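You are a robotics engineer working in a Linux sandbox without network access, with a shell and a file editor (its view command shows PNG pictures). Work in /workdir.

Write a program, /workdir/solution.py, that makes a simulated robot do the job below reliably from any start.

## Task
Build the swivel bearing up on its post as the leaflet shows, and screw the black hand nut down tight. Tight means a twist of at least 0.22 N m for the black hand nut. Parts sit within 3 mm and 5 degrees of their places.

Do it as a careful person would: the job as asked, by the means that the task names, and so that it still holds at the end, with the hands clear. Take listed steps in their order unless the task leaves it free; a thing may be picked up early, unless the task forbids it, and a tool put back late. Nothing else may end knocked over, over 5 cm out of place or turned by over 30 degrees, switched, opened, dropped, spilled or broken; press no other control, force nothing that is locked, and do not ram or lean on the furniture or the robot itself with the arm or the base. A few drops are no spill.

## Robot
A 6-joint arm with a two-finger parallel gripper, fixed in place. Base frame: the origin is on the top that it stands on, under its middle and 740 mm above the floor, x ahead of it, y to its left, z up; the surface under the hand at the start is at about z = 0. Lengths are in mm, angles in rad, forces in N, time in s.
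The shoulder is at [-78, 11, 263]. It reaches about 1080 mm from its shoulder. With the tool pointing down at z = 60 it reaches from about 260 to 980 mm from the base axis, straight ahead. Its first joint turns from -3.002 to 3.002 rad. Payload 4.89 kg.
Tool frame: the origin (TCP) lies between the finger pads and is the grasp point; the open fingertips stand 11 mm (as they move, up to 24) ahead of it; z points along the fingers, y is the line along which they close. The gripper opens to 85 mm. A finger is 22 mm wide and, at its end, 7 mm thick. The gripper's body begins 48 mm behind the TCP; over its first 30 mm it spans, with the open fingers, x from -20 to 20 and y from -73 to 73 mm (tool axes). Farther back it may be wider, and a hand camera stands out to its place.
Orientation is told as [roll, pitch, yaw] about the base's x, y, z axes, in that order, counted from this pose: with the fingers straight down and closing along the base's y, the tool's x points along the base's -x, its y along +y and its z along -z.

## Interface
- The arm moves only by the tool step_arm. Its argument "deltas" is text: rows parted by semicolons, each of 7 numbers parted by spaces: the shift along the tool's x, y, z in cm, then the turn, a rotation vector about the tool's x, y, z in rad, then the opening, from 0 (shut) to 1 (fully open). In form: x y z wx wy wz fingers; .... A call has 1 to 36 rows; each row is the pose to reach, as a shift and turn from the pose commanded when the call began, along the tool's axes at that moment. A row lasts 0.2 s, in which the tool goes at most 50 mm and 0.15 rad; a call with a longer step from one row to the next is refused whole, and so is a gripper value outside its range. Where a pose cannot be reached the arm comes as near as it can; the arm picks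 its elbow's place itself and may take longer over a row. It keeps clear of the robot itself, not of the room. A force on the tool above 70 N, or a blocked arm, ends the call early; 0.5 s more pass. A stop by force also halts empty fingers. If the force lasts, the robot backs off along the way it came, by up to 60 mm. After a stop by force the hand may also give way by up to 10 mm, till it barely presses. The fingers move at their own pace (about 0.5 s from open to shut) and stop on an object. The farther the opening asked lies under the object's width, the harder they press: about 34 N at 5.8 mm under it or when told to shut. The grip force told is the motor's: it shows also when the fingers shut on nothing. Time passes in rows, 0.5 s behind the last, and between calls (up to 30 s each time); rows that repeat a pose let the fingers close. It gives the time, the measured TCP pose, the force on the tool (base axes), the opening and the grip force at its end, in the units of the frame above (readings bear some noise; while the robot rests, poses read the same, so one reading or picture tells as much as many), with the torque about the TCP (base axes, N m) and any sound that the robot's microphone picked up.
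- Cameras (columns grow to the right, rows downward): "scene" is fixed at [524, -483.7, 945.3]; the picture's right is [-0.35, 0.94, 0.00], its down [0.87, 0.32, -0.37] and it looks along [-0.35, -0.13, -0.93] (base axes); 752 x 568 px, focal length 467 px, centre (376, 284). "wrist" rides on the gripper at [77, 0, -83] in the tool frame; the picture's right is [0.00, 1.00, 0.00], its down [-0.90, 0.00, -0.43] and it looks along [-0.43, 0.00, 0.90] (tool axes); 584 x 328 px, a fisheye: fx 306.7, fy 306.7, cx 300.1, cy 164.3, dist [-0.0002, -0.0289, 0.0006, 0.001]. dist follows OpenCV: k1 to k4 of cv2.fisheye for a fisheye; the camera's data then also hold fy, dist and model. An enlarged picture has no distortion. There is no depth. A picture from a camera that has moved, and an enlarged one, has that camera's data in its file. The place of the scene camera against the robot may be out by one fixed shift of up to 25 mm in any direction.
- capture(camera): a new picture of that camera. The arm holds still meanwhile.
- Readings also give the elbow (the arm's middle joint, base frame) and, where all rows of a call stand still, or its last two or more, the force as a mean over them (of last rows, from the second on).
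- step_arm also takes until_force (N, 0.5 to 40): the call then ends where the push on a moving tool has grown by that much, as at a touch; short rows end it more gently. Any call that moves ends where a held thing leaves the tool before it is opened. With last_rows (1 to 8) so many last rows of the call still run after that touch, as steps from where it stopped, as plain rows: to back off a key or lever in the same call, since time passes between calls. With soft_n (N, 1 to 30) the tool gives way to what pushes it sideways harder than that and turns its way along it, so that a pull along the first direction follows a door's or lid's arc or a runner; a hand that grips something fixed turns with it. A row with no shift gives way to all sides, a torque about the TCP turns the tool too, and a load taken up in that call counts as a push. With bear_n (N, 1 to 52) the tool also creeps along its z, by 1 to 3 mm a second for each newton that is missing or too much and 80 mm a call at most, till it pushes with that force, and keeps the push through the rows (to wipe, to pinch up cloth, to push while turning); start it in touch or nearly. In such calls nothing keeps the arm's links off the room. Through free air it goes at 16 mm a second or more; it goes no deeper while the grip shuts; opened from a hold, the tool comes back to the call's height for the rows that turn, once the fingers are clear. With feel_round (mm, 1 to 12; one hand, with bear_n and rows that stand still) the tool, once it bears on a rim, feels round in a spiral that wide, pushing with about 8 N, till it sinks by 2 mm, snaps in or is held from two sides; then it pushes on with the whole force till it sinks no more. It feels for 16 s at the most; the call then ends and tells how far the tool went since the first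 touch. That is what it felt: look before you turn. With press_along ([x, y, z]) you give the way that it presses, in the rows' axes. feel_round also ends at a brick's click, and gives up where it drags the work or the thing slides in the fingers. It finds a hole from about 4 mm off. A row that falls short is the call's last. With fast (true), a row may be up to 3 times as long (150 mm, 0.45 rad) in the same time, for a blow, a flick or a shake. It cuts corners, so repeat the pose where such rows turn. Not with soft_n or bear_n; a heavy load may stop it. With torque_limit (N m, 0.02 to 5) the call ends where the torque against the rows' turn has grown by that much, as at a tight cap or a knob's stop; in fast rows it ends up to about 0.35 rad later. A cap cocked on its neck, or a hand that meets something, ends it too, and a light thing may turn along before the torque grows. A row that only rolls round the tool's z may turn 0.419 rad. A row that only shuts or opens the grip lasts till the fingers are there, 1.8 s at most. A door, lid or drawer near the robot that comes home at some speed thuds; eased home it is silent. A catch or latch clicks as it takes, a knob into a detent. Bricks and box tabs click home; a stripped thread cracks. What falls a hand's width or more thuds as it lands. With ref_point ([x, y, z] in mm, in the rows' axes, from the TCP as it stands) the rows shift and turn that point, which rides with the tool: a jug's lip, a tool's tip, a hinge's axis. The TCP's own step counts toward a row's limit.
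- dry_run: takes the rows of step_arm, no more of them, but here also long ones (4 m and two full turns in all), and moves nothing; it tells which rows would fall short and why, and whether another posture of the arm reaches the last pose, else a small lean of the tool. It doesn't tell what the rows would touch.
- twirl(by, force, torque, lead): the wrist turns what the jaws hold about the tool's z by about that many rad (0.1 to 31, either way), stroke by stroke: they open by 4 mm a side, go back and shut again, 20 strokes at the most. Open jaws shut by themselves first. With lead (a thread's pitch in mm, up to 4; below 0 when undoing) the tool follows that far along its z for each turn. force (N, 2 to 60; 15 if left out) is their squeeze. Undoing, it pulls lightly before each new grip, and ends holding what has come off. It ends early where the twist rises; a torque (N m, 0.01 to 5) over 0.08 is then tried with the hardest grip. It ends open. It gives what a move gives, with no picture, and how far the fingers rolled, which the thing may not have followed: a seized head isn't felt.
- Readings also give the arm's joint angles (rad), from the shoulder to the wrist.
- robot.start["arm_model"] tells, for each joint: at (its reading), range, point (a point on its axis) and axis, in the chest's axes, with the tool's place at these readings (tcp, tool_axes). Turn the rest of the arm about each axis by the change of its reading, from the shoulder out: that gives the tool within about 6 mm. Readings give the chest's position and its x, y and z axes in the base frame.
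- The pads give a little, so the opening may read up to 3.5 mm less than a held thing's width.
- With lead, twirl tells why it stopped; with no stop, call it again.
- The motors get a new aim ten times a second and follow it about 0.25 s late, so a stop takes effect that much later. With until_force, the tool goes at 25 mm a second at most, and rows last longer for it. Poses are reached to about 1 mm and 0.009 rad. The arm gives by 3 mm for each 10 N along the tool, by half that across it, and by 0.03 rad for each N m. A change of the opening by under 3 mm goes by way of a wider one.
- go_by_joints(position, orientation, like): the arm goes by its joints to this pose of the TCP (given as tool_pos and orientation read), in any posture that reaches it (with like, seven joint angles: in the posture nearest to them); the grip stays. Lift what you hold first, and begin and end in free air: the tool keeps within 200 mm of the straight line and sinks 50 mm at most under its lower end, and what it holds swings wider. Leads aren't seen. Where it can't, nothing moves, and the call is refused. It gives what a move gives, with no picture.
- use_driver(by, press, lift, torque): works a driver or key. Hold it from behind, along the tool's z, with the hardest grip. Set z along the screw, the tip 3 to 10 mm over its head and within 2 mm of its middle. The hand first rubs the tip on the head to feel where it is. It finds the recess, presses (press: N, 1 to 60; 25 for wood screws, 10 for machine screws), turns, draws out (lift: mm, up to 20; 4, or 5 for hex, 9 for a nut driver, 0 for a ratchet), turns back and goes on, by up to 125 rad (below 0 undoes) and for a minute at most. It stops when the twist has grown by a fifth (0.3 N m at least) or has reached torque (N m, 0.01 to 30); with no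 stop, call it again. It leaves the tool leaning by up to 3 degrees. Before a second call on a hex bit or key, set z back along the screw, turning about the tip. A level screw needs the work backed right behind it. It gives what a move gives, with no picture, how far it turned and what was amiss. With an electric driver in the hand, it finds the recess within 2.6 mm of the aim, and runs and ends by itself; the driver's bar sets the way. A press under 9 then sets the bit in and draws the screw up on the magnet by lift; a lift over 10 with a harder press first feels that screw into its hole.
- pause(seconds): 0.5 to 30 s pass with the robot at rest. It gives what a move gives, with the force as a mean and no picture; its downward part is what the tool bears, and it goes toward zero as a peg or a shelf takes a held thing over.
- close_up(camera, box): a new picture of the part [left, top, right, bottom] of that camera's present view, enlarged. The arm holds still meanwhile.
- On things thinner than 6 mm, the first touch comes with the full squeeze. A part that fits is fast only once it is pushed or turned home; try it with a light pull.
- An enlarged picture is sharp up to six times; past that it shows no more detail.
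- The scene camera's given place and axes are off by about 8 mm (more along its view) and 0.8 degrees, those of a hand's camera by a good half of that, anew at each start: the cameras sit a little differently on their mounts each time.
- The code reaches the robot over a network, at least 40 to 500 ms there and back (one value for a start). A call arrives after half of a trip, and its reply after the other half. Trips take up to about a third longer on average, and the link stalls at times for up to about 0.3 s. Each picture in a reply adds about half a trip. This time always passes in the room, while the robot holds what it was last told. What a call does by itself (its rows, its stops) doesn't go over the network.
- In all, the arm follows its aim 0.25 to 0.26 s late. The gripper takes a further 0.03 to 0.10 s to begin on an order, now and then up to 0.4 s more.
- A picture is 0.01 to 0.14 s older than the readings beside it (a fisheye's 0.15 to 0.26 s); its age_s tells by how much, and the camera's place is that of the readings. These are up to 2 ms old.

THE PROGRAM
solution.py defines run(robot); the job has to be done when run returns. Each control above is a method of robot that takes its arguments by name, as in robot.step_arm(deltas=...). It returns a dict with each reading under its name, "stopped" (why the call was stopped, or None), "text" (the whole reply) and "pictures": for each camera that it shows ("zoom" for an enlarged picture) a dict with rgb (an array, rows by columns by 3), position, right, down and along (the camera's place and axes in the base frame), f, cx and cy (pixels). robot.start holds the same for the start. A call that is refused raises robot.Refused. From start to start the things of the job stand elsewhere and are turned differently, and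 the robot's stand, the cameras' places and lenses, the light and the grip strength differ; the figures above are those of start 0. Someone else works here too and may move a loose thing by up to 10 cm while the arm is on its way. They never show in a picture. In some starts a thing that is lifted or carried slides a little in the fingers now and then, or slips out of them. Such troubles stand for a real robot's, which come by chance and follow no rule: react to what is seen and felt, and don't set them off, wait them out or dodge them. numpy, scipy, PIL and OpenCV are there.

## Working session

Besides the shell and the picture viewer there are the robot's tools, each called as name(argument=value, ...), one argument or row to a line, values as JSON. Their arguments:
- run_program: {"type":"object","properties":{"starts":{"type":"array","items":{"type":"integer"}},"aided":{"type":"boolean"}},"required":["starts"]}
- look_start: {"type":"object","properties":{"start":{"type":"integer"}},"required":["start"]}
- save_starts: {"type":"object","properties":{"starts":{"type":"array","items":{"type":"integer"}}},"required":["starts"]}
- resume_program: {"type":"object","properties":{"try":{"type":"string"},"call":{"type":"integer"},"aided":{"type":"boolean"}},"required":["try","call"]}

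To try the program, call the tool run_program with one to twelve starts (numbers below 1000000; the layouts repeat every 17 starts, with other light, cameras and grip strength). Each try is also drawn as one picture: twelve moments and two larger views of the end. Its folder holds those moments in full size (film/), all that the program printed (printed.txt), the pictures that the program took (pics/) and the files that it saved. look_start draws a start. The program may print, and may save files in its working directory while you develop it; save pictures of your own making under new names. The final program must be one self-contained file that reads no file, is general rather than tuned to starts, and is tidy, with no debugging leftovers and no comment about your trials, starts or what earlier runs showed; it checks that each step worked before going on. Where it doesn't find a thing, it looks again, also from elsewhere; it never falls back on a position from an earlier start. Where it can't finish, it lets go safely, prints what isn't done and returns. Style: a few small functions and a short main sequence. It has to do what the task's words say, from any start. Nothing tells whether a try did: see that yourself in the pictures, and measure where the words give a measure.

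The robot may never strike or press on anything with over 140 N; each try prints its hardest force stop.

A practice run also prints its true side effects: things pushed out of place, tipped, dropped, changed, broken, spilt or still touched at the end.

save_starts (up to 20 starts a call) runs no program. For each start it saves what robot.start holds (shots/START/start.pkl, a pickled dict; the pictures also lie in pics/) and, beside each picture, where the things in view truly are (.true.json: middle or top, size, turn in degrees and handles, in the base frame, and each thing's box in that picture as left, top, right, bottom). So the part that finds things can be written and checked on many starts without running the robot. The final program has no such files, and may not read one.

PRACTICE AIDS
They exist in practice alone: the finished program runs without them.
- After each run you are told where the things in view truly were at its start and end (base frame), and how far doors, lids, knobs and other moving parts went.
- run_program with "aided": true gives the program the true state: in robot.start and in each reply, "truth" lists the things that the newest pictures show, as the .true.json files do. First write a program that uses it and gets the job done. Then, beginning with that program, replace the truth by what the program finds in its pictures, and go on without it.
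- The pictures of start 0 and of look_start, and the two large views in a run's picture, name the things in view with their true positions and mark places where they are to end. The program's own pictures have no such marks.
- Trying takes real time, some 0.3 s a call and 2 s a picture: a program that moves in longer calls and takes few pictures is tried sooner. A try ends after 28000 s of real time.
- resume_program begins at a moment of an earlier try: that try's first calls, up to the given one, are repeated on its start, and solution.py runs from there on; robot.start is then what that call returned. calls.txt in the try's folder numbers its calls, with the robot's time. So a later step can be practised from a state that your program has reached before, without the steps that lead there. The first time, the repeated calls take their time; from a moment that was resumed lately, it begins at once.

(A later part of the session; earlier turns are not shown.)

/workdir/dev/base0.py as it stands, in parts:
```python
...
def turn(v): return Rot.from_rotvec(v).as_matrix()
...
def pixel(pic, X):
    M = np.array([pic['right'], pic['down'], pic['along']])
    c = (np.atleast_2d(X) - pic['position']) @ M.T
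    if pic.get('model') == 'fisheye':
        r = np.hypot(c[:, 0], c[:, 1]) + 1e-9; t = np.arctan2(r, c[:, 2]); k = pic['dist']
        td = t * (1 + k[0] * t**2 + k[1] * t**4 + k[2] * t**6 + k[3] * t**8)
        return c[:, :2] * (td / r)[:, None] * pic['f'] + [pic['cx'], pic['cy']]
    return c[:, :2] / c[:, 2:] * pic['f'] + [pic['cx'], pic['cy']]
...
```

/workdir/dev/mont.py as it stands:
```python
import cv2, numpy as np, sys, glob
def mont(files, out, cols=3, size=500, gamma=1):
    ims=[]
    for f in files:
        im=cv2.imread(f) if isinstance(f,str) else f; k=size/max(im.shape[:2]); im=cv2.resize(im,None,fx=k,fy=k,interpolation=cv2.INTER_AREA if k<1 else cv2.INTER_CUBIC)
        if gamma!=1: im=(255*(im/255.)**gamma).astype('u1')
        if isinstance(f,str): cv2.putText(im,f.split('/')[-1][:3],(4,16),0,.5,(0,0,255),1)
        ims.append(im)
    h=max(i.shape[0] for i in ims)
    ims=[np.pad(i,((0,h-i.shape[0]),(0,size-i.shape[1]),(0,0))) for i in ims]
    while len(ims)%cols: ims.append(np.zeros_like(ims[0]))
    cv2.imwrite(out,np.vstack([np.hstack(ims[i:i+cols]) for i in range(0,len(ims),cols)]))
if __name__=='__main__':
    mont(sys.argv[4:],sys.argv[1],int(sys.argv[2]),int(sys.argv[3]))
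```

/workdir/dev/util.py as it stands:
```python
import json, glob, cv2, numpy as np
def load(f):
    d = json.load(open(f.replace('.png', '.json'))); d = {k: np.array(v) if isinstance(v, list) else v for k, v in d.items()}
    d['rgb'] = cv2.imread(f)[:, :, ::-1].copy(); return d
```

View /workdir/pics/a.png

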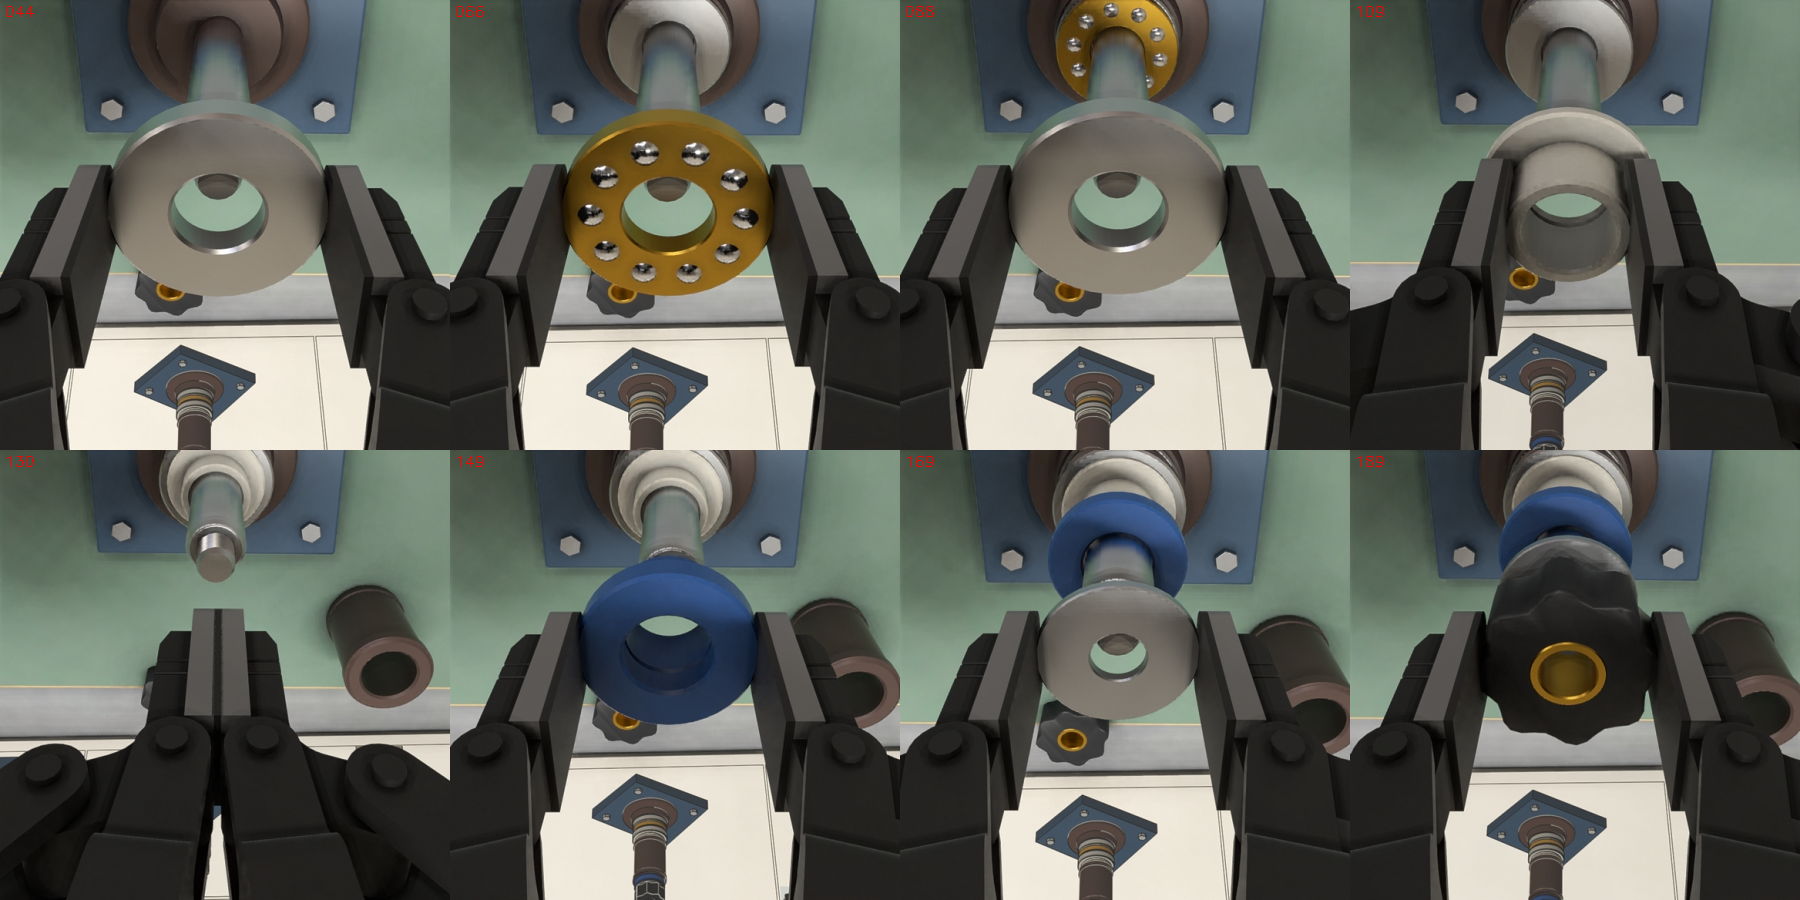

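View /workdir/pics/b.png

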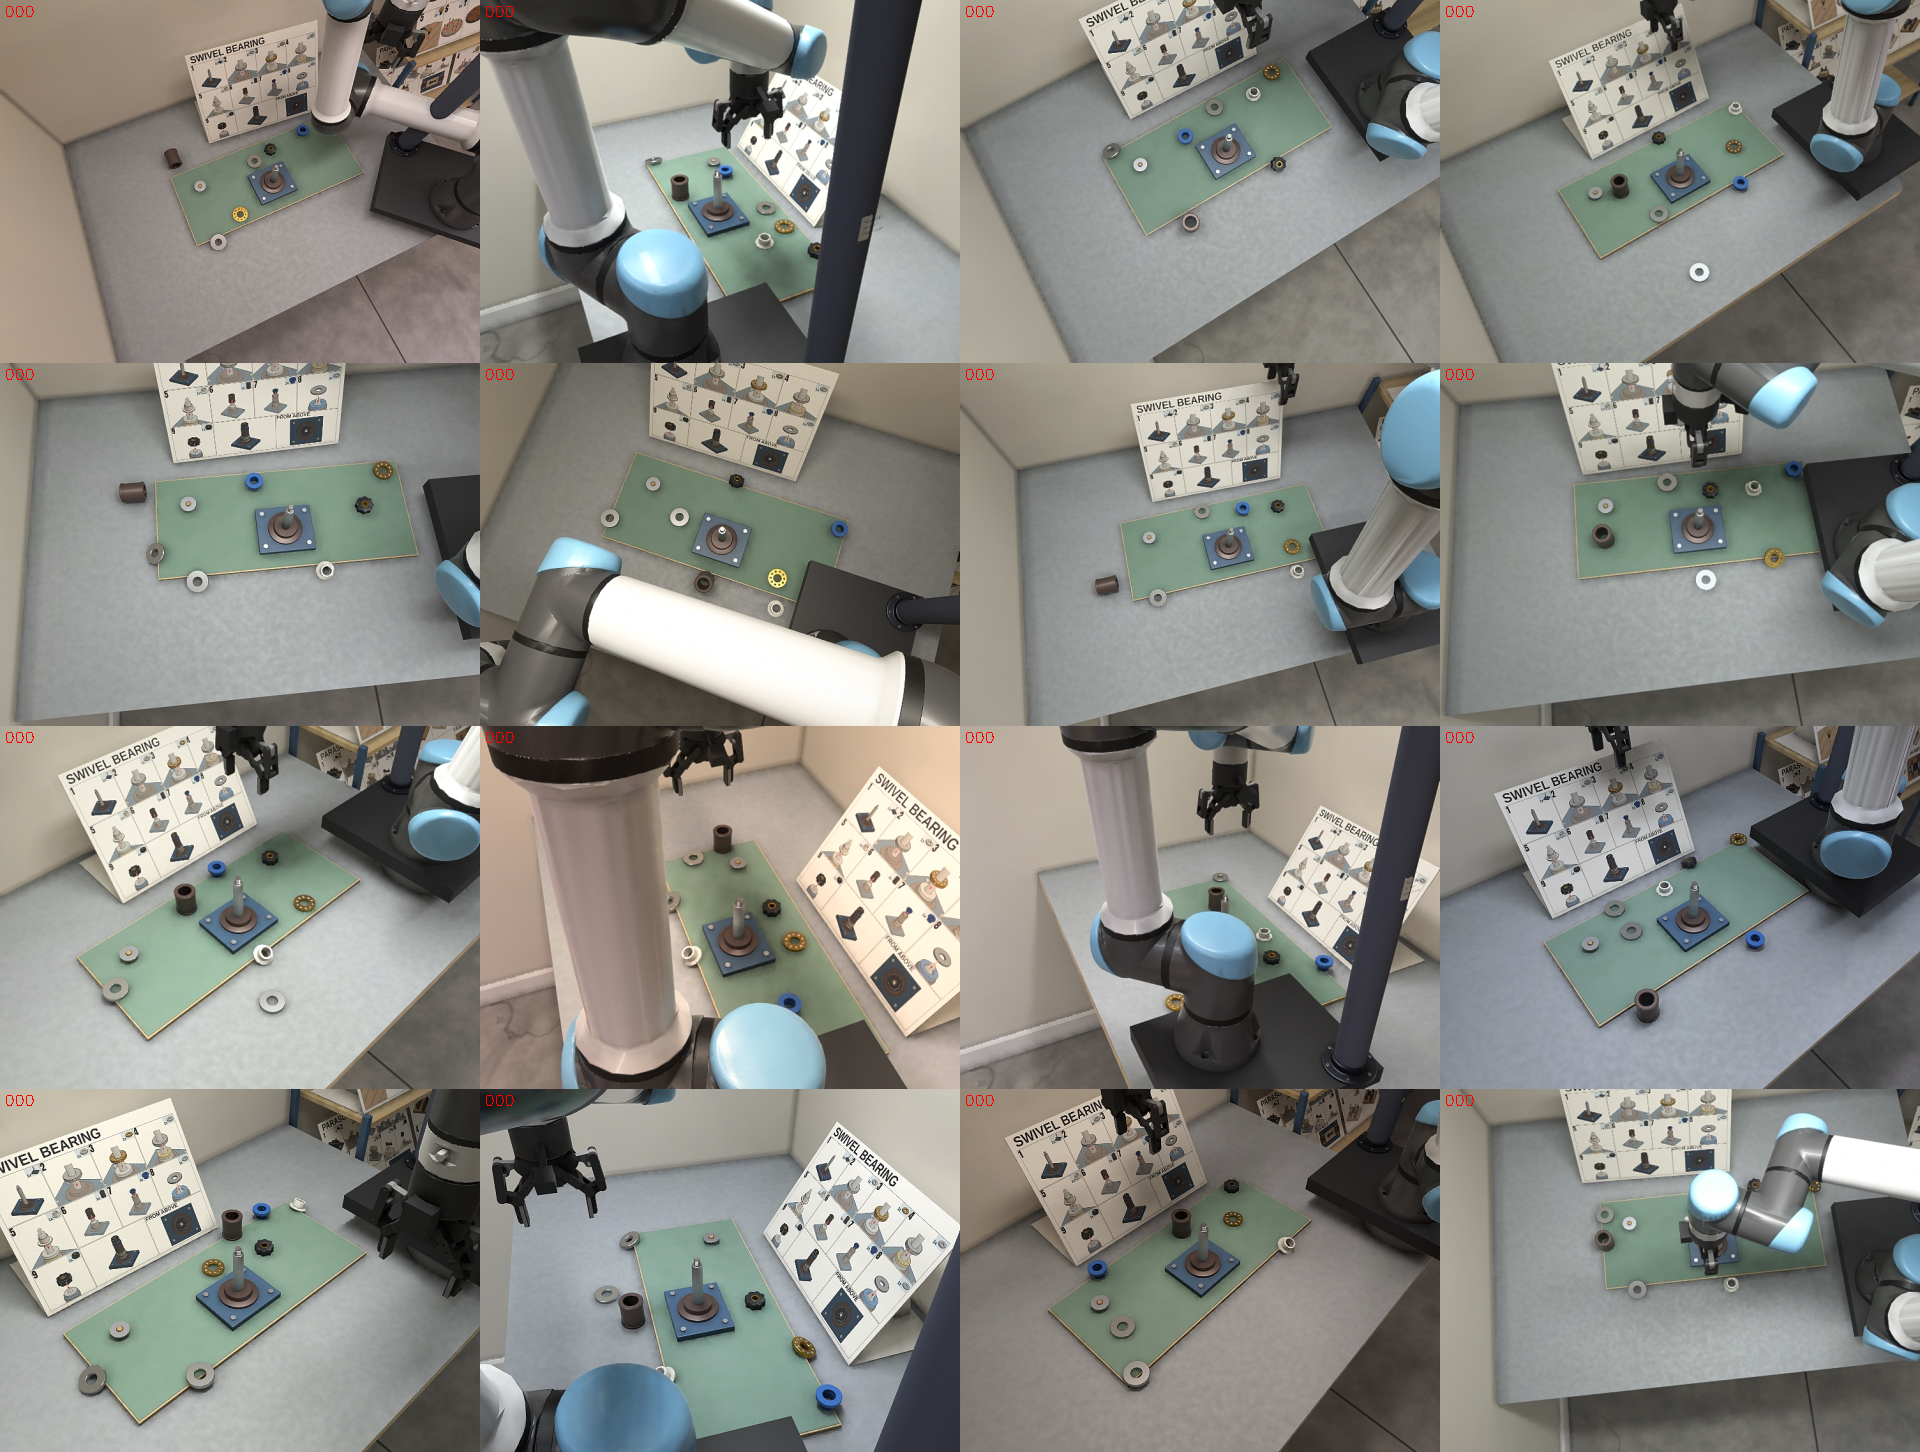

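View /workdir/pics/c.png

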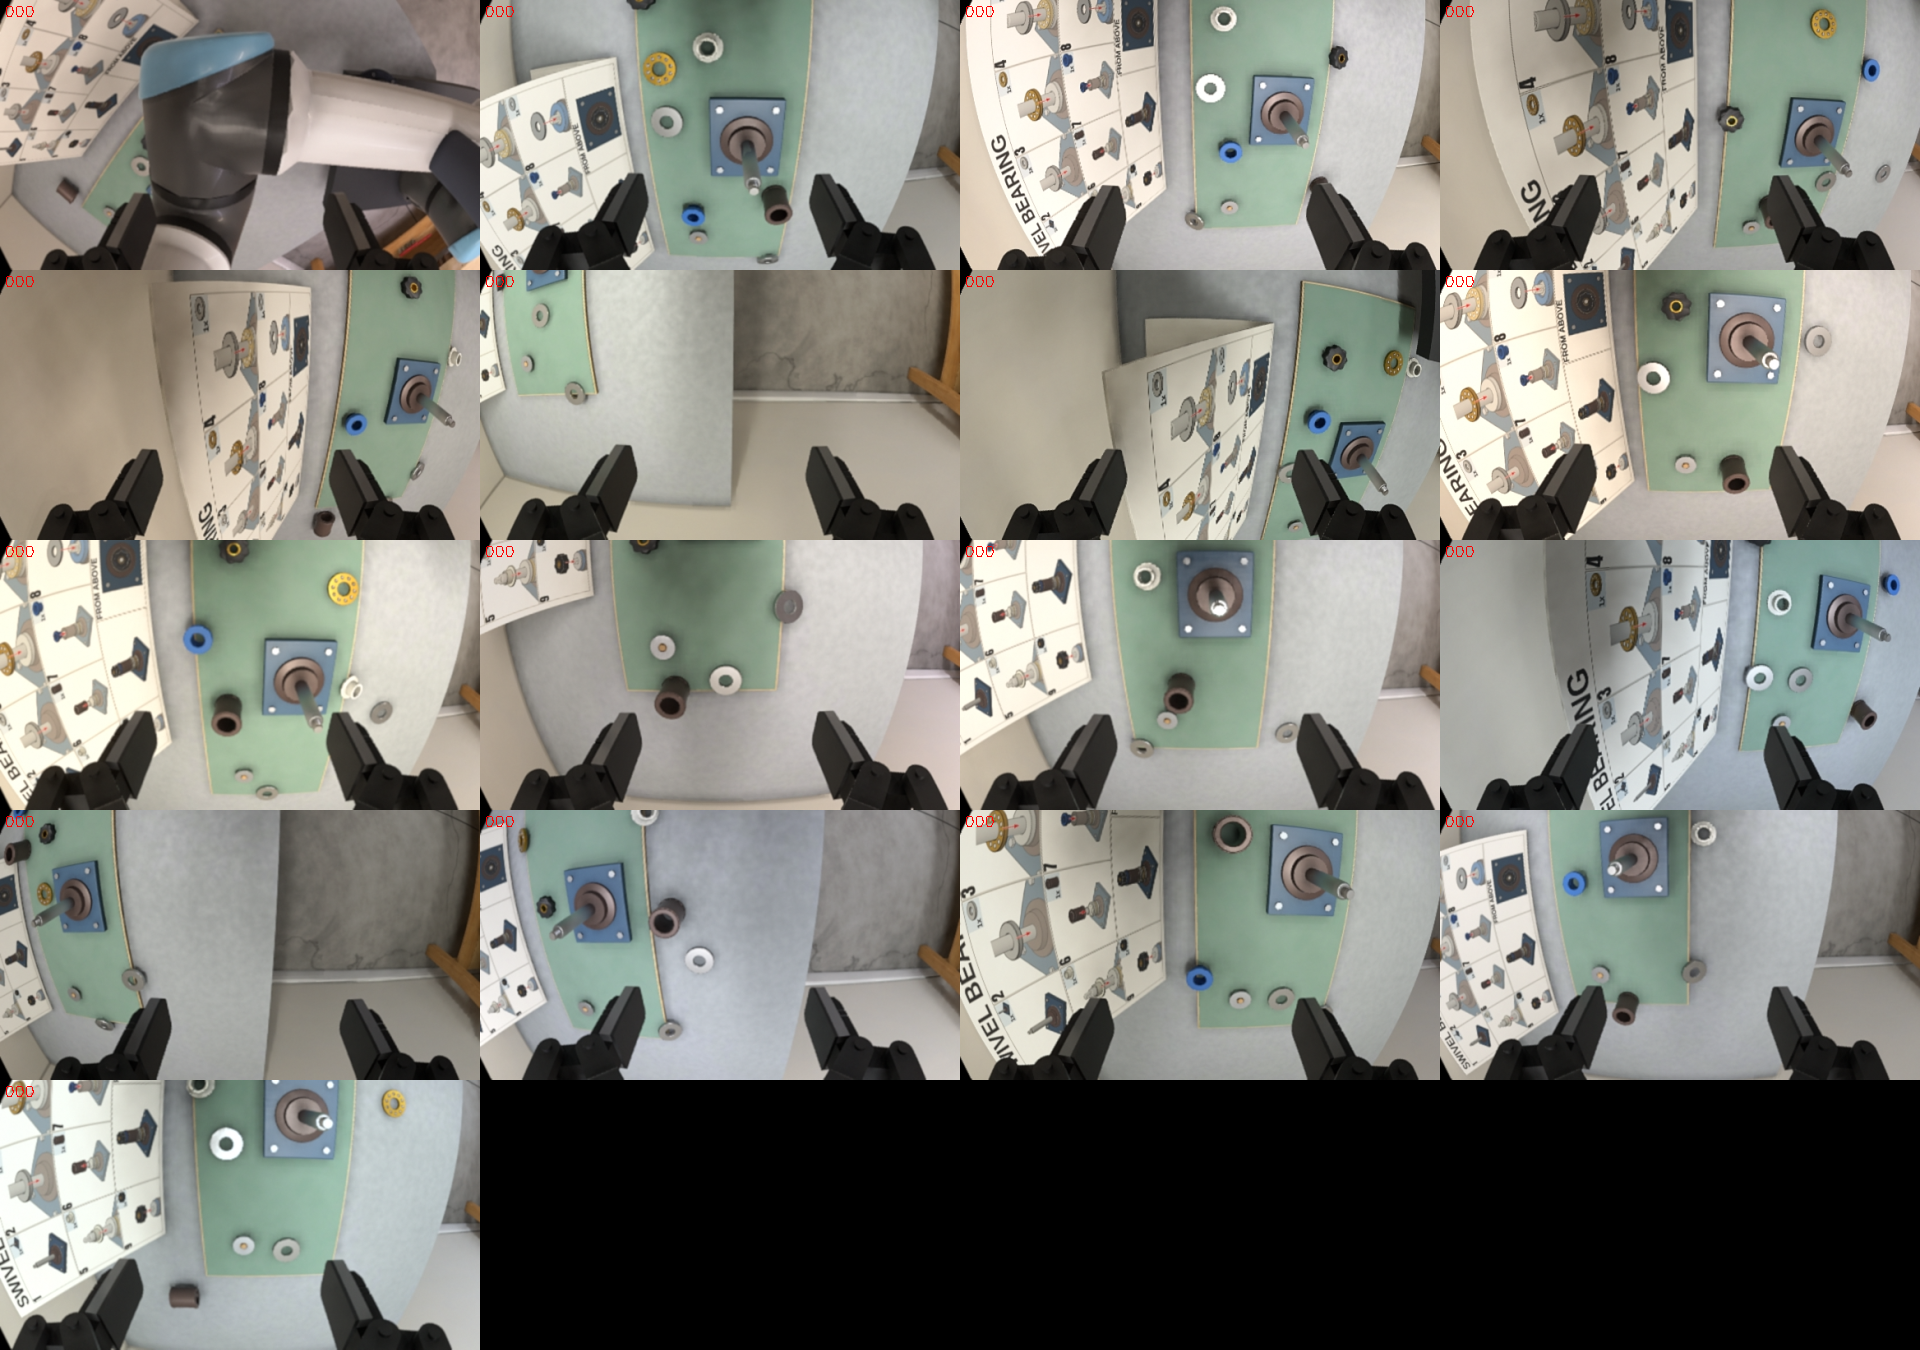

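```bash
cd /workdir/dev; cat > t.py <<'E'
from base0 import *
from util import *
from mont import mont
import json
ims=[]
for s in [0,2,3,4,6,13,14,8,12]:
    T={}
    for f in glob.glob(f'../shots/{s}/pics/*.true.json'):
        for t in json.load(open(f))['things']: T[t['name']]=t
    p=load(f'../shots/{s}/pics/000_scene.png'); im=p['rgb'][:,:,::-1].copy()
    def poly(P,c): cv2.polylines(im,[pixel(p,P).astype(np.int32)],True,c,1)
    L=T['swivel leaflet']; R=turn(Z*np.radians(L['yaw'])); c=np.r_[L['centre'][:2],0]
    poly(np.array([[-210,-96,0],[210,-96,0],[210,0,265],[-210,0,265]])@R.T+c,(0,0,255))
    B=T['swivel job board']; R=turn(Z*np.radians(B['yaw'])); c=np.r_[B['centre'][:2],0]
    poly(np.array([[-300,-125,11],[300,-125,11],[300,125,11],[-300,125,11]])@R.T+c,(255,0,0))
    for x in [-500,-600]: poly(np.linspace([x,-400,0],[x,400,0],9)@R.T+c,(0,255,255))
    for y in [-400,-300,400]: poly(np.linspace([-600,y,0],[400,y,0],9)@R.T+c,(0,255,255))
    ims.append(im)
mont(ims,'../pics/a.png',3,640)
zs=set()
for f in glob.glob('../shots/*/pics/*.true.json'):
    for t in json.load(open(f))['things']:
        if 'swivel' in t['name'] and 'hub' not in t['name'] or 'washer' in t['name']: zs.add((t['name'],tuple(t['foot_top_z']),tuple(t['size'])))
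print(zs)
E
python t.py; python mont.py ../pics/b.png 2 600 ../runs/009_start0/pics/092_zoom.png ../runs/009_start0/pics/097_zoom.png; tail -30 ../runs/011_start3/printed.txt | cut -c1-300
```

```text
stopped=None t=222.9 tool_pos=[689.6, -294.2, 41.1] orientation=[-0.002, -0.007, -1.566] ft_force=[-0.3, -0.7, -0.4] mean force=[0.08, -0.17, 0.19] wrist_torque=[0.0, 0.04, -0.02] width=38.1 grasp_force=43.5
stopped=None t=224.6 tool_pos=[690.4, -295.7, 220.4] orientation=[0.0, 0.004, -1.574] ft_force=[0.1, 0.4, -1.0] wrist_torque=[0.02, 0.02, -0.02] width=38.1 grasp_force=43.6
   settle [ 0.   -3.    1.79] [-0.005  0.003  0.004]
   settle [-0.8   0.3   0.09] [ 0.002 -0.001  0.004]
   settle [ 1.1   0.3  -0.01] [ 0.002 -0.002 -0.004]
   settle [-0.3   0.2  -0.11] [-0.005  0.003  0.004]
STOP stopped in row 6: the force on the tool changed by as much as was asked; the commanded pose now lies on the row's line, as far along as the tool got
down 150.50559372503972 stopped=stopped in row 6: the force on the tool changed by as much as was asked; the commanded pose now lies on the row's line, as far along as the tool got t=234.0 tool_pos=[470.7, -210.2, 153.9] orientation=[0.0, 0.003, -1.573] ft_force=[0.4, 0.4, 0.5] wrist_torque=[-0.03, 
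stopped=None t=235.6 tool_pos=[470.7, -210.2, 153.9] orientation=[0.0, 0.003, -1.573] ft_force=[0.1, 0.1, -0.3] mean force=[-0.05, -0.06, 0.13] wrist_torque=[-0.03, 0.02, 0.01] width=50.6 grasp_force=0.1
[('steel bearing race', [470.0, -210.0, 45.0], 0), ('brass ball cage', [470.0, -210.0, 54.0], 0), ('steel bearing race', [470.0, -210.0, 62.0], 0), ('white lower bush', [470.0, -210.0, 76.0], 0), ('blue upper bush', [470.0, -210.0, 98.0], 0), ('wide top washer', [471.0, -210.0, 135.0], 0), ('swivel 
===== nut
   settle [ 2.2   1.3  -1.68] [-0.002  0.002 -0.001]
   settle [ 0.3  -1.6  -0.08] [0.004 0.    0.006]
   settle [ 0.3  -1.6  -0.08] [ 0.004 -0.    -0.002]
   settle [-0.4   0.9   0.92] [-0.009 -0.003 -0.002]
stopped=None t=248.2 tool_pos=[444.0, -365.1, 36.7] orientation=[-0.002, 0.004, -1.567] ft_force=[-0.9, -1.3, -0.1] wrist_torque=[0.0, 0.0, 0.01] width=53.5 grasp_force=0.1
stopped=None t=249.9 tool_pos=[444.1, -365.2, 37.0] orientation=[-0.002, 0.004, -1.567] ft_force=[0.4, 1.3, 1.2] mean force=[0.06, 0.13, 0.29] wrist_torque=[-0.05, -0.01, 0.0] width=39.6 grasp_force=43.7
stopped=None t=251.7 tool_pos=[445.7, -365.2, 220.6] orientation=[-0.002, 0.004, -1.567] ft_force=[0.1, -0.8, -0.6] wrist_torque=[0.03, 0.02, -0.05] width=39.6 grasp_force=43.4
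   settle [-0.8  -1.1  -0.38] [ 0.    -0.002  0.003]
   settle [-0.3   0.1  -0.48] [ 0.    -0.002  0.003]
   settle [ 0.2  -0.3  -0.68] [-0.    -0.002 -0.006]
   settle [1.   0.1  0.22] [0.003 0.007 0.002]
STOP stopped in row 3: the force on the tool changed by as much as was asked; the commanded pose now lies on the row's line, as far along as the tool got
down 160.38359830416312 stopped=stopped in row 3: the force on the tool changed by as much as was asked; the commanded pose now lies on the row's line, as far along as the tool got t=260.0 tool_pos=[470.1, -209.3, 171.1] orientation=[-0.003, 0.0, -1.567] ft_force=[-3.1, -0.8, -2.5] wrist_torque=[-0.
stopped=None t=322.2 tool_pos=[469.5, -210.0, 169.1] orientation=[-0.016, -0.003, 2.948] ft_force=[-0.3, 0.0, 0.1] mean force=[0.1, 0.05, 0.0] wrist_torque=[0.0, -0.02, -0.04] width=57.6 grasp_force=0.0 fingers rolled=17.453 strokes=7
[('black hand nut', [470.0, -210.0, 149.0], -56.0)]
stopped=None t=385.8 tool_pos=[469.2, -209.4, 164.5] orientation=[-0.012, -0.003, 2.938] ft_force=[-0.5, 0.1, -0.7] mean force=[0.3, -0.1, -0.27] wrist_torque=[0.03, 0.01, 0.01] width=57.6 grasp_force=0.0 fingers rolled=15.708 strokes=6
[('black hand nut', [470.0, -210.0, 145.0], 123.0)]
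stopped=the twist at the wrist rose to the torque asked for t=409.8 tool_pos=[469.7, -210.3, 165.0] orientation=[0.012, 0.014, -1.15] ft_force=[0.3, 0.2, 0.0] mean force=[0.16, -0.08, 0.0] wrist_torque=[0.02, -0.02, 0.0] width=57.6 grasp_force=0.1 fingers rolled=1.92 strokes=3
[('black hand nut', [470.0, -210.0, 144.0], 8.0)]Traceback (most recent call last):
  File "/workdir/dev/t.py", line 14, in <module>
    B=T['swivel job board']; R=turn(Z*np.radians(B['yaw'])); c=np.r_[B['centre'][:2],0]
      ~^^^^^^^^^^^^^^^^^^^^
KeyError: 'swivel job board'
```

View /workdir/pics/a.png

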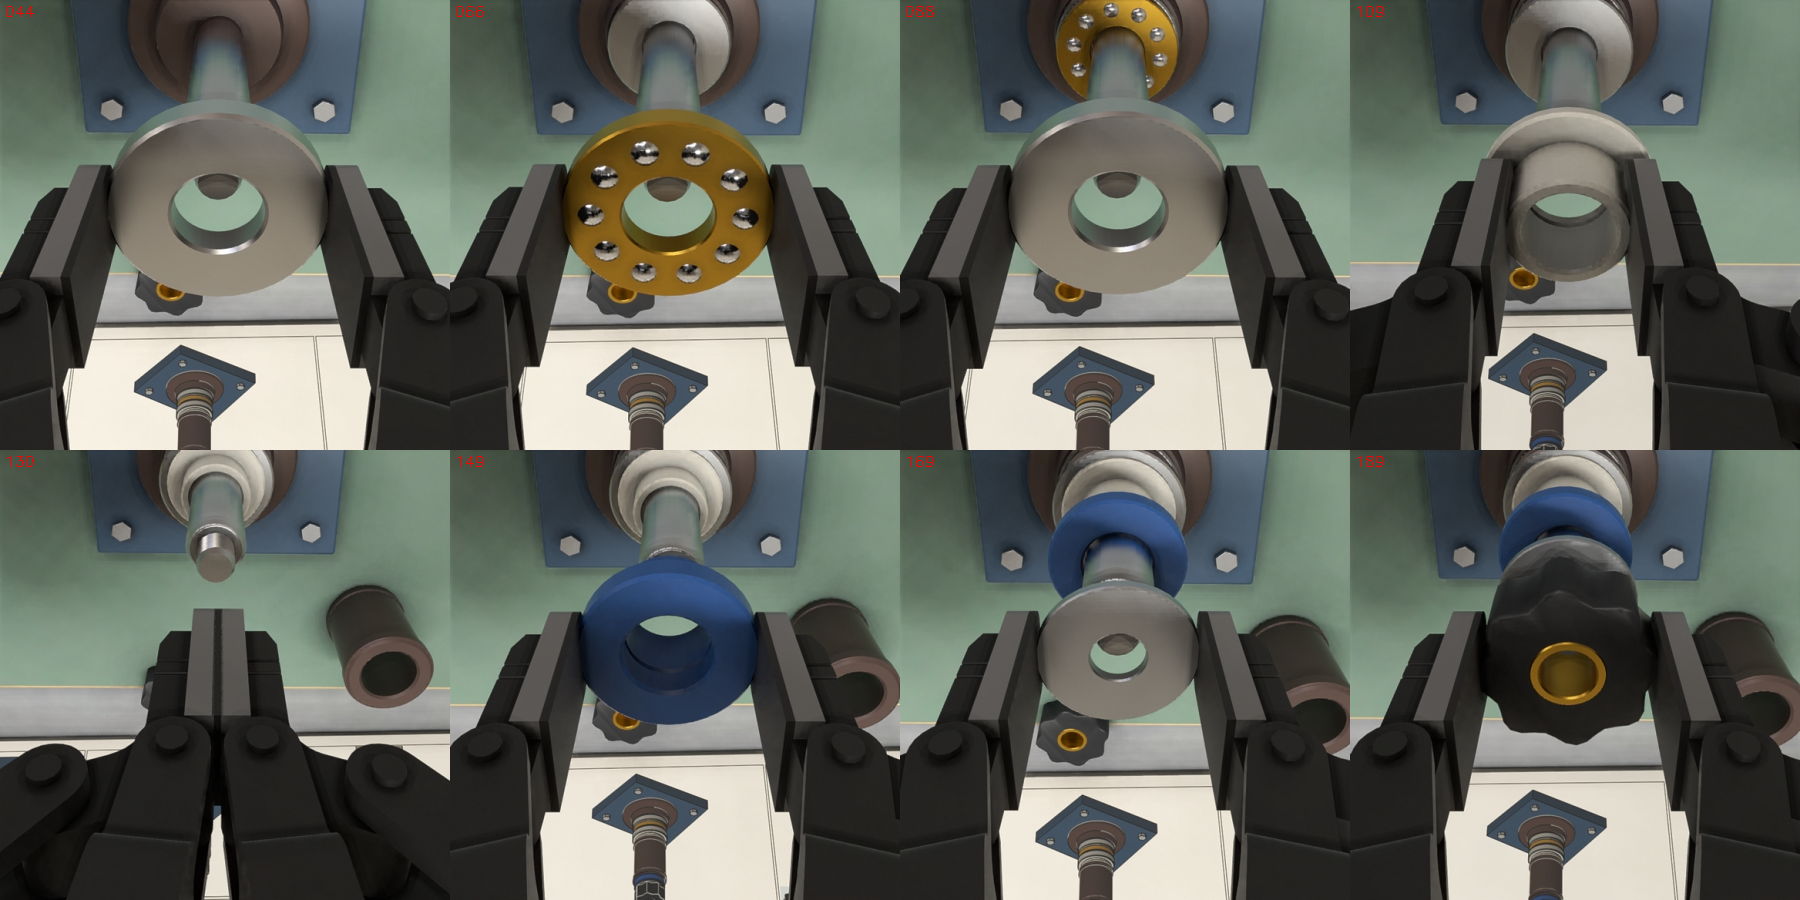

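View /workdir/pics/b.png

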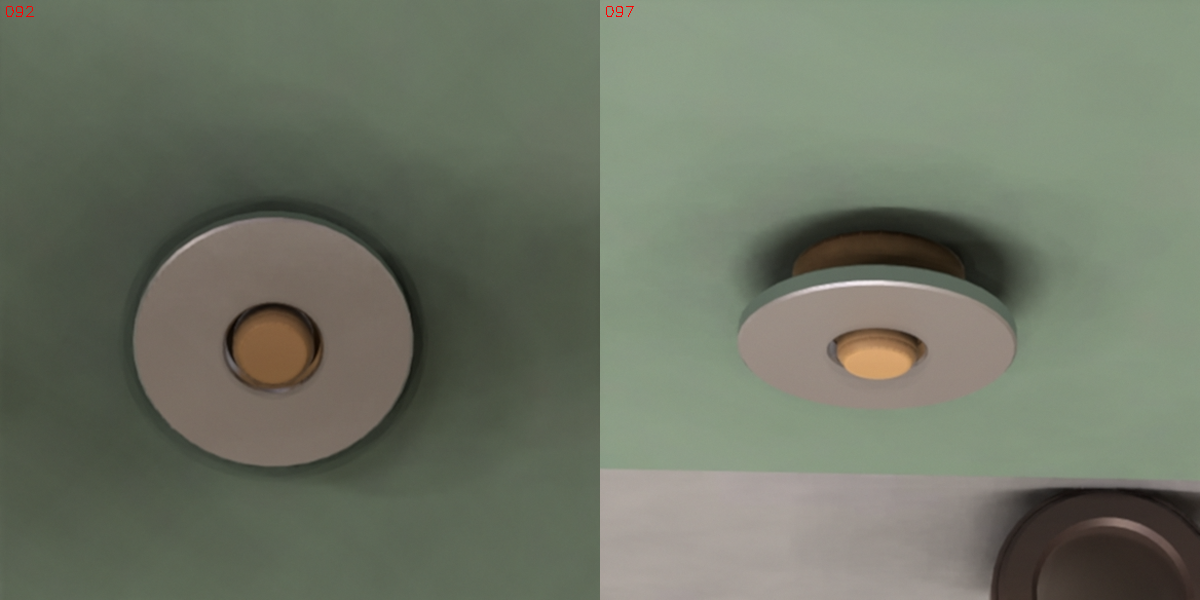

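```bash
cd /workdir/dev; cat > truth.py <<'E'
import json, glob, numpy as np
def truth(s):
    T={}
    for k in range(s%17,70,17):
        for f in glob.glob(f'/workdir/shots/{k}/pics/*.true.json'):
            for t in json.load(open(f))['things']:
                key=t['name']
                if 'race' in key:
                    if key in T and np.linalg.norm(np.subtract(T[key]['centre'],t['centre']))>20: key+='2'
                if key not in T or k==s: T[key]=t
    return T
E
sed -i 's/^    T={}$/    from truth import truth; T=truth(s)/; s/^    for f in glob.glob(f.\.\.\/shots\/{s}.*$/    if 0:/' t.py; sed -i "s/    B=T\['swivel job board'\].*/    B=T['swivel post']; R=turn(Z*np.radians(B['yaw'])); c=np.r_[B['centre'][:2],0]+R@[0,35,0]/; s/for y in \[-400,-300,400\]/for y in [-400,300,400]/; s/\[\[-210,-96,0\],\[210,-96,0\]/[[-210,-96,0],[210,-96,0]/" t.py; python t.py
```

```text
Traceback (most recent call last):
  File "/workdir/dev/t.py", line 12, in <module>
    L=T['swivel leaflet']; R=turn(Z*np.radians(L['yaw'])); c=np.r_[L['centre'][:2],0]
      ~^^^^^^^^^^^^^^^^^^
KeyError: 'swivel leaflet'
```

View /workdir/pics/a.png

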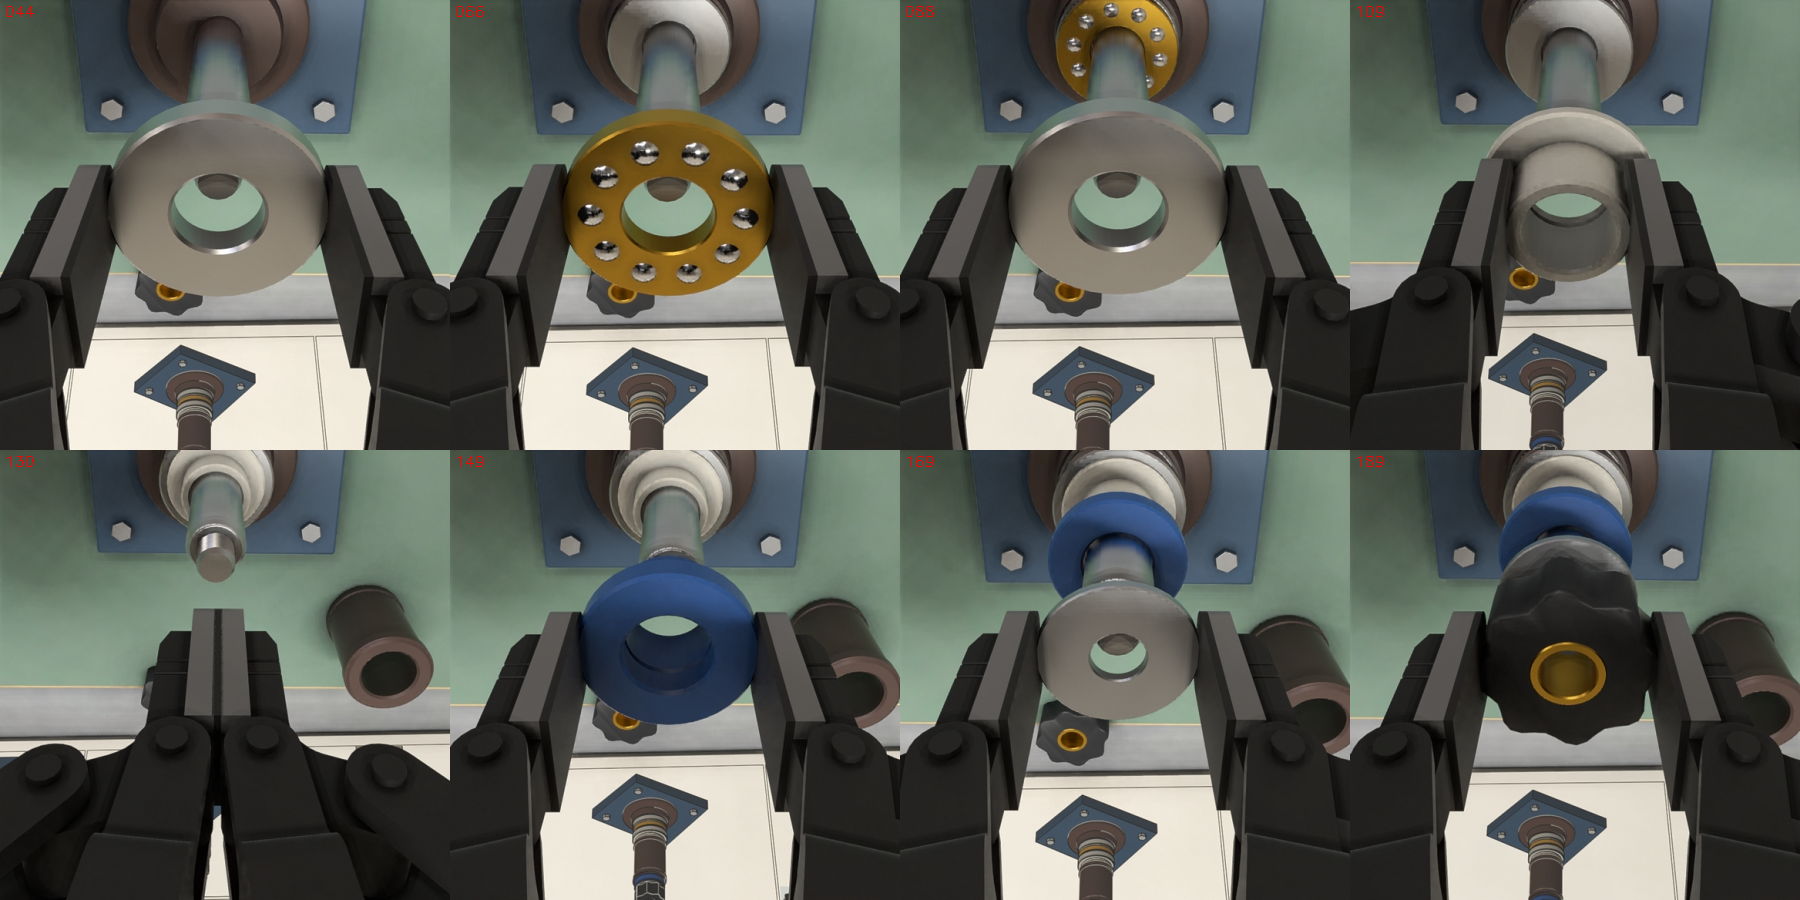

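```bash
cd /workdir/dev; cat > t.py <<'E'
from base0 import *
from util import *
from mont import mont
from truth import truth
ims=[]
for s in [0,2,3,4,6,13,14,8,12,11,5]:
    T=truth(s)
    if 'swivel leaflet' not in T: continue
    p=load(f'../shots/{s}/pics/000_scene.png'); im=p['rgb'][:,:,::-1].copy()
    def poly(P,c): cv2.polylines(im,[pixel(p,P).astype(np.int32)],True,c,1)
    L=T['swivel leaflet']; R=turn(Z*np.radians(L['yaw'])); c=np.r_[L['centre'][:2],0]
    poly(np.array([[-210,-96,0],[210,-96,0],[210,0,265],[-210,0,265]])@R.T+c,(0,0,255))
    B=T['swivel post']; R=turn(Z*np.radians(B['yaw'])); c=np.r_[B['centre'][:2],0]+R@[0,35,0]
    poly(np.array([[-300,-125,11],[300,-125,11],[300,125,11],[-300,125,11]])@R.T+c,(255,0,0))
    for x in [-500,-600]: poly(np.linspace([x,-400,0],[x,400,0],9)@R.T+c,(0,255,255))
    for y in [-400,300,400]: poly(np.linspace([-600,y,0],[400,y,0],9)@R.T+c,(0,255,255))
    ims.append(im)
mont(ims[:6],'../pics/a.png',3,600)
zs=set()
for f in glob.glob('../shots/*/pics/*.true.json'):
    for t in json.load(open(f))['things']:
        if 'swivel' in t['name'] and 'hub' not in t['name'] or 'washer' in t['name']: zs.add((t['name'],tuple(t['foot_top_z']),tuple(t['size'])))
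print(zs)
for s in range(17):
    T=truth(s); B=T['swivel post']; R=turn(Z*np.radians(B['yaw'])); c=np.r_[B['centre'][:2],0]+R@[0,35,0]
    print(s,B['centre'][:2],' '.join('%s(%d,%d,%s)'%(k.split()[0][:3]+k[-1],*((np.array(t['centre'])-c)@R)[:2],t['tilt']) for k,t in T.items() if 'post' not in k and 'board' not in k))
E
python t.py
```

```text
{('swivel leaflet', (0.0, 265.0), (420.0, 193.0, 265.0)), ('swivel job board', (0.0, 25.0), (600.0, 250.0, 25.0)), ('swivel post', (11.0, 147.0), (130.0, 110.0, 136.0)), ('wide top washer', (20.0, 23.0), (38.0, 38.0, 3.0))}
0 [149.0, -516.0] stee(-19,61,0) brae(-138,-88,0) ste2(-234,-139,17) brob(-267,179,90) bluh(180,94,0) widr(-219,50,0) blat(48,78,0) swit(84,271,0) whih(258,109,0)
1 [470.0, -260.0] stee(-309,-99,20) brae(108,89,0) ste2(27,85,0) whih(136,20,0) brob(-114,-89,0) bluh(-150,54,0) widr(-220,50,0) blat(214,110,0) swit(-81,255,0)
2 [470.0, -110.0] stee(41,92,0) brae(240,100,0) ste2(-269,128,27) whih(158,70,0) brob(-182,-156,0) bluh(-75,55,0) widr(-220,50,0) blat(105,-139,21) swit(32,278,0)
3 [470.0, -210.0] stee(-110,-98,0) brae(192,-26,0) ste2(-113,-291,0) whih(284,88,0) brob(-158,20,0) bluh(128,-141,0) widr(-220,50,0) blat(26,119,0) swit(36,269,0)
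4 [470.0, -160.0] stee(-210,-138,18) brae(261,96,0) ste2(-303,-63,26) whih(80,-142,19) brob(-350,94,90) bluh(-59,89,0) widr(-220,49,0) blat(195,7,0) swit(-46,277,0)
5 [370.0, -210.0] stee(-295,-72,0) brae(165,-83,0) ste2(-124,-11,0) whih(184,-156,0) brob(-6,-152,16) bluh(277,86,0) widr(-220,50,0) blat(-13,130,34)
6 [370.0, -260.0] stee(-46,101,0) brae(186,-74,0) ste2(-228,-133,21) whih(179,-148,0) brob(-361,-66,90) bluh(75,75,0) widr(-220,49,0) blat(185,62,0) swit(22,266,0)
7 [420.0, -110.0] stee(4,-161,0) brae(174,-127,28) ste2(-60,99,0) whih(156,58,0) brob(-227,-34,0) bluh(263,93,0) widr(-220,50,0) blat(45,63,0) swit(-68,254,0)
8 [470.0, -160.0] stee(-80,-218,0) brae(144,-91,0) ste2(-285,-1,0) whih(-18,-133,27) brob(-53,76,0) bluh(67,115,0) widr(-220,49,0) blat(192,64,0) swit(63,288,0)
9 [420.0, -110.0] stee(-277,-42,0) brae(33,75,0) ste2(-161,-132,21) whih(-5,-133,27) brob(-293,37,0) bluh(169,-1,0) widr(-220,49,0) blat(-63,66,0) swit(71,261,0)
10 [420.0, -210.0] stee(-268,-183,0) brae(148,-234,0) ste2(-297,111,0) whih(30,66,0) brob(-152,21,0) bluh(200,123,0) widr(-220,50,0) blat(121,29,0) swit(65,283,0)
11 [420.0, -110.0] stee(-123,109,0) brae(286,123,0) ste2(-127,28,0) whih(8,90,0) brob(-205,-153,0) bluh(79,-158,0) widr(-220,49,0) blat(115,130,33) swit(-40,269,0)
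12 [470.0, -210.0] stee(-312,-2,18) brae(17,62,0) ste2(-171,-123,0) whih(308,84,28) brob(121,116,0) bluh(216,119,0) widr(-220,50,0) blat(137,30,0)
13 [470.0, -160.0] stee(-271,-131,22) brae(137,128,27) ste2(-106,-201,0) whih(138,-131,29) brob(-20,-159,0) bluh(258,118,0) widr(-220,49,0) blat(3,80,0)
14 [470.0, -260.0] stee(-274,-120,0) brae(163,13,0) ste2(-225,-25,0) whih(183,-134,26) brob(48,77,0) bluh(-168,119,0) widr(-220,50,0) blat(252,93,0) swit(26,265,0)
15 [470.0, -160.0] stee(-286,83,0) brae(302,109,28) ste2(-214,-135,20) whih(38,-146,0) brob(-288,1,0) bluh(-35,70,0) widr(-220,49,0) blat(136,121,0) swit(-132,280,0)
16 [470.0, -260.0] stee(-234,-26,0) brae(37,-202,0) ste2(-44,75,0) whih(47,112,0) brob(-350,173,90) bluh(149,65,0) widr(-220,50,0) blat(197,0,0) swit(12,270,0)
```

View /workdir/pics/a.png

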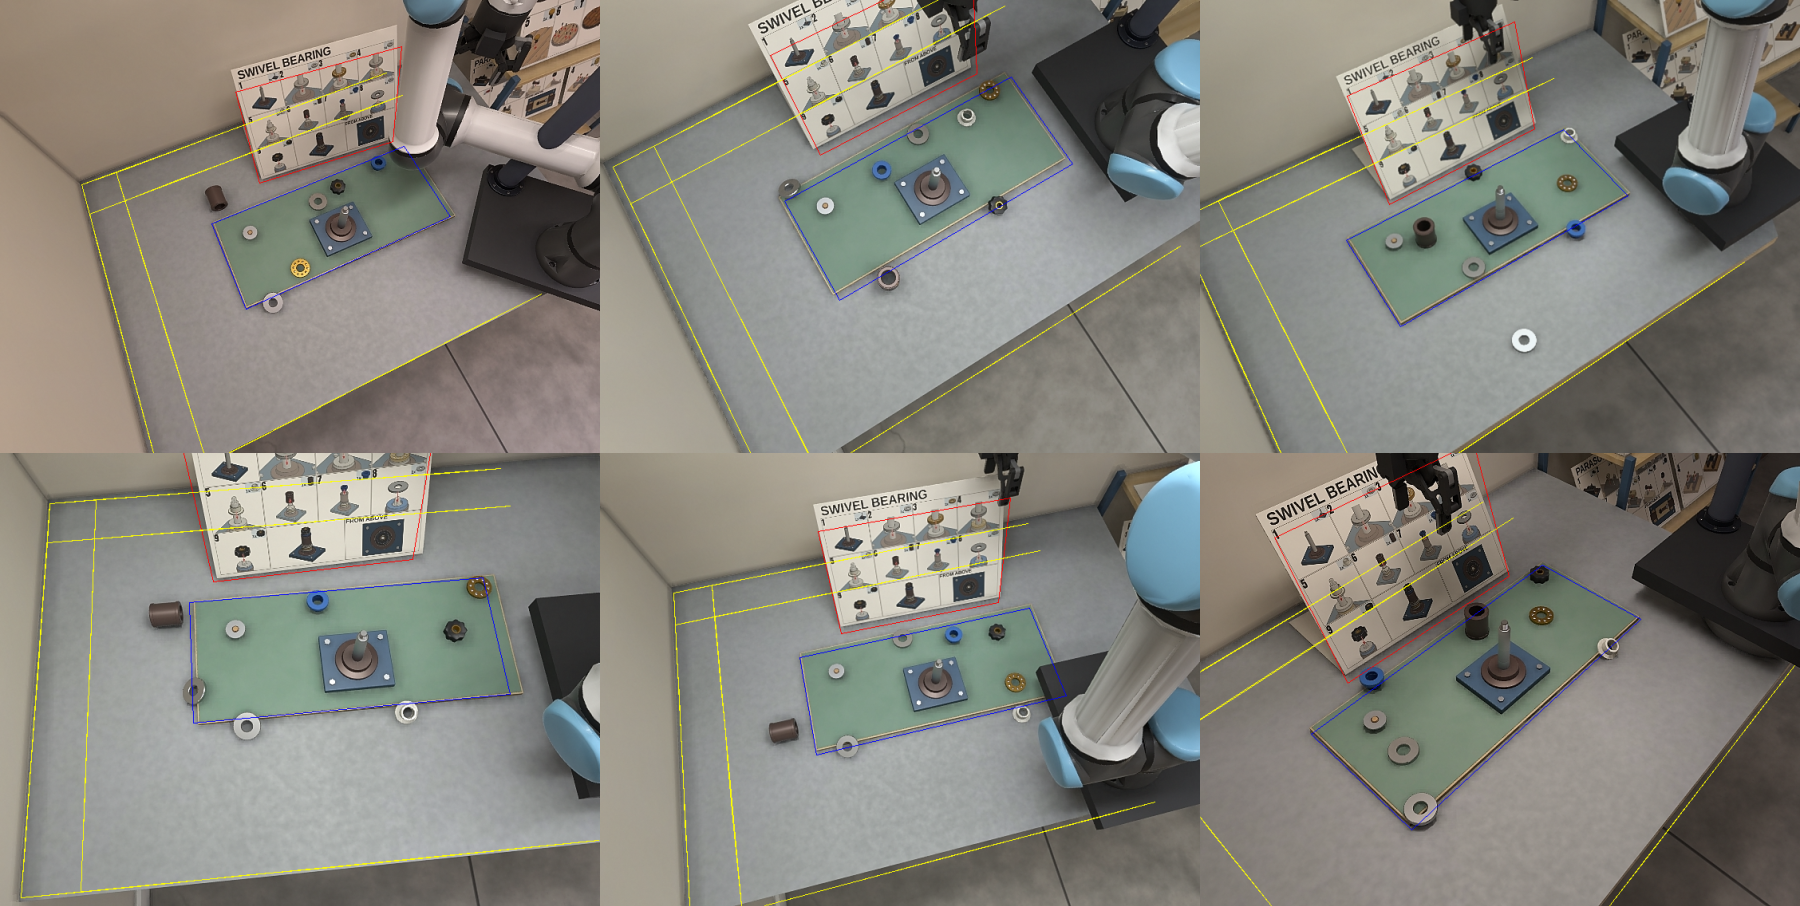

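```bash
cd /workdir/dev; cat > t.py <<'E'
from base0 import *
from util import *
from mont import mont
from truth import truth
ims=[]
for s,cam in [(0,'scene'),(3,'scene'),(8,'scene'),(6,'wrist'),(4,'wrist'),(1,'wrist')]:
    T=truth(s)
    p=load(f'../shots/{s}/pics/000_{cam}.png'); im=p['rgb'][:,:,::-1].copy()
    def poly(P,c):
        P=np.vstack([np.linspace(P[i-1],P[i],10) for i in range(len(P))])
        cv2.polylines(im,[pixel(p,P).astype(np.int32)],True,c,1)
    L=T['swivel leaflet']; R=turn(Z*np.radians(L['yaw'])); c=np.r_[L['centre'][:2],0]
    for y,col in [(96,(0,0,255)),(50,(255,0,0))]: poly(np.array([[-210,-96,0],[210,-96,0],[210,y,265],[-210,y,265]])@R.T+c,col)
    ims.append(im)
mont(ims[:6],'../pics/a.png',3,600)
E
python t.py
```

```text
(no output)
```

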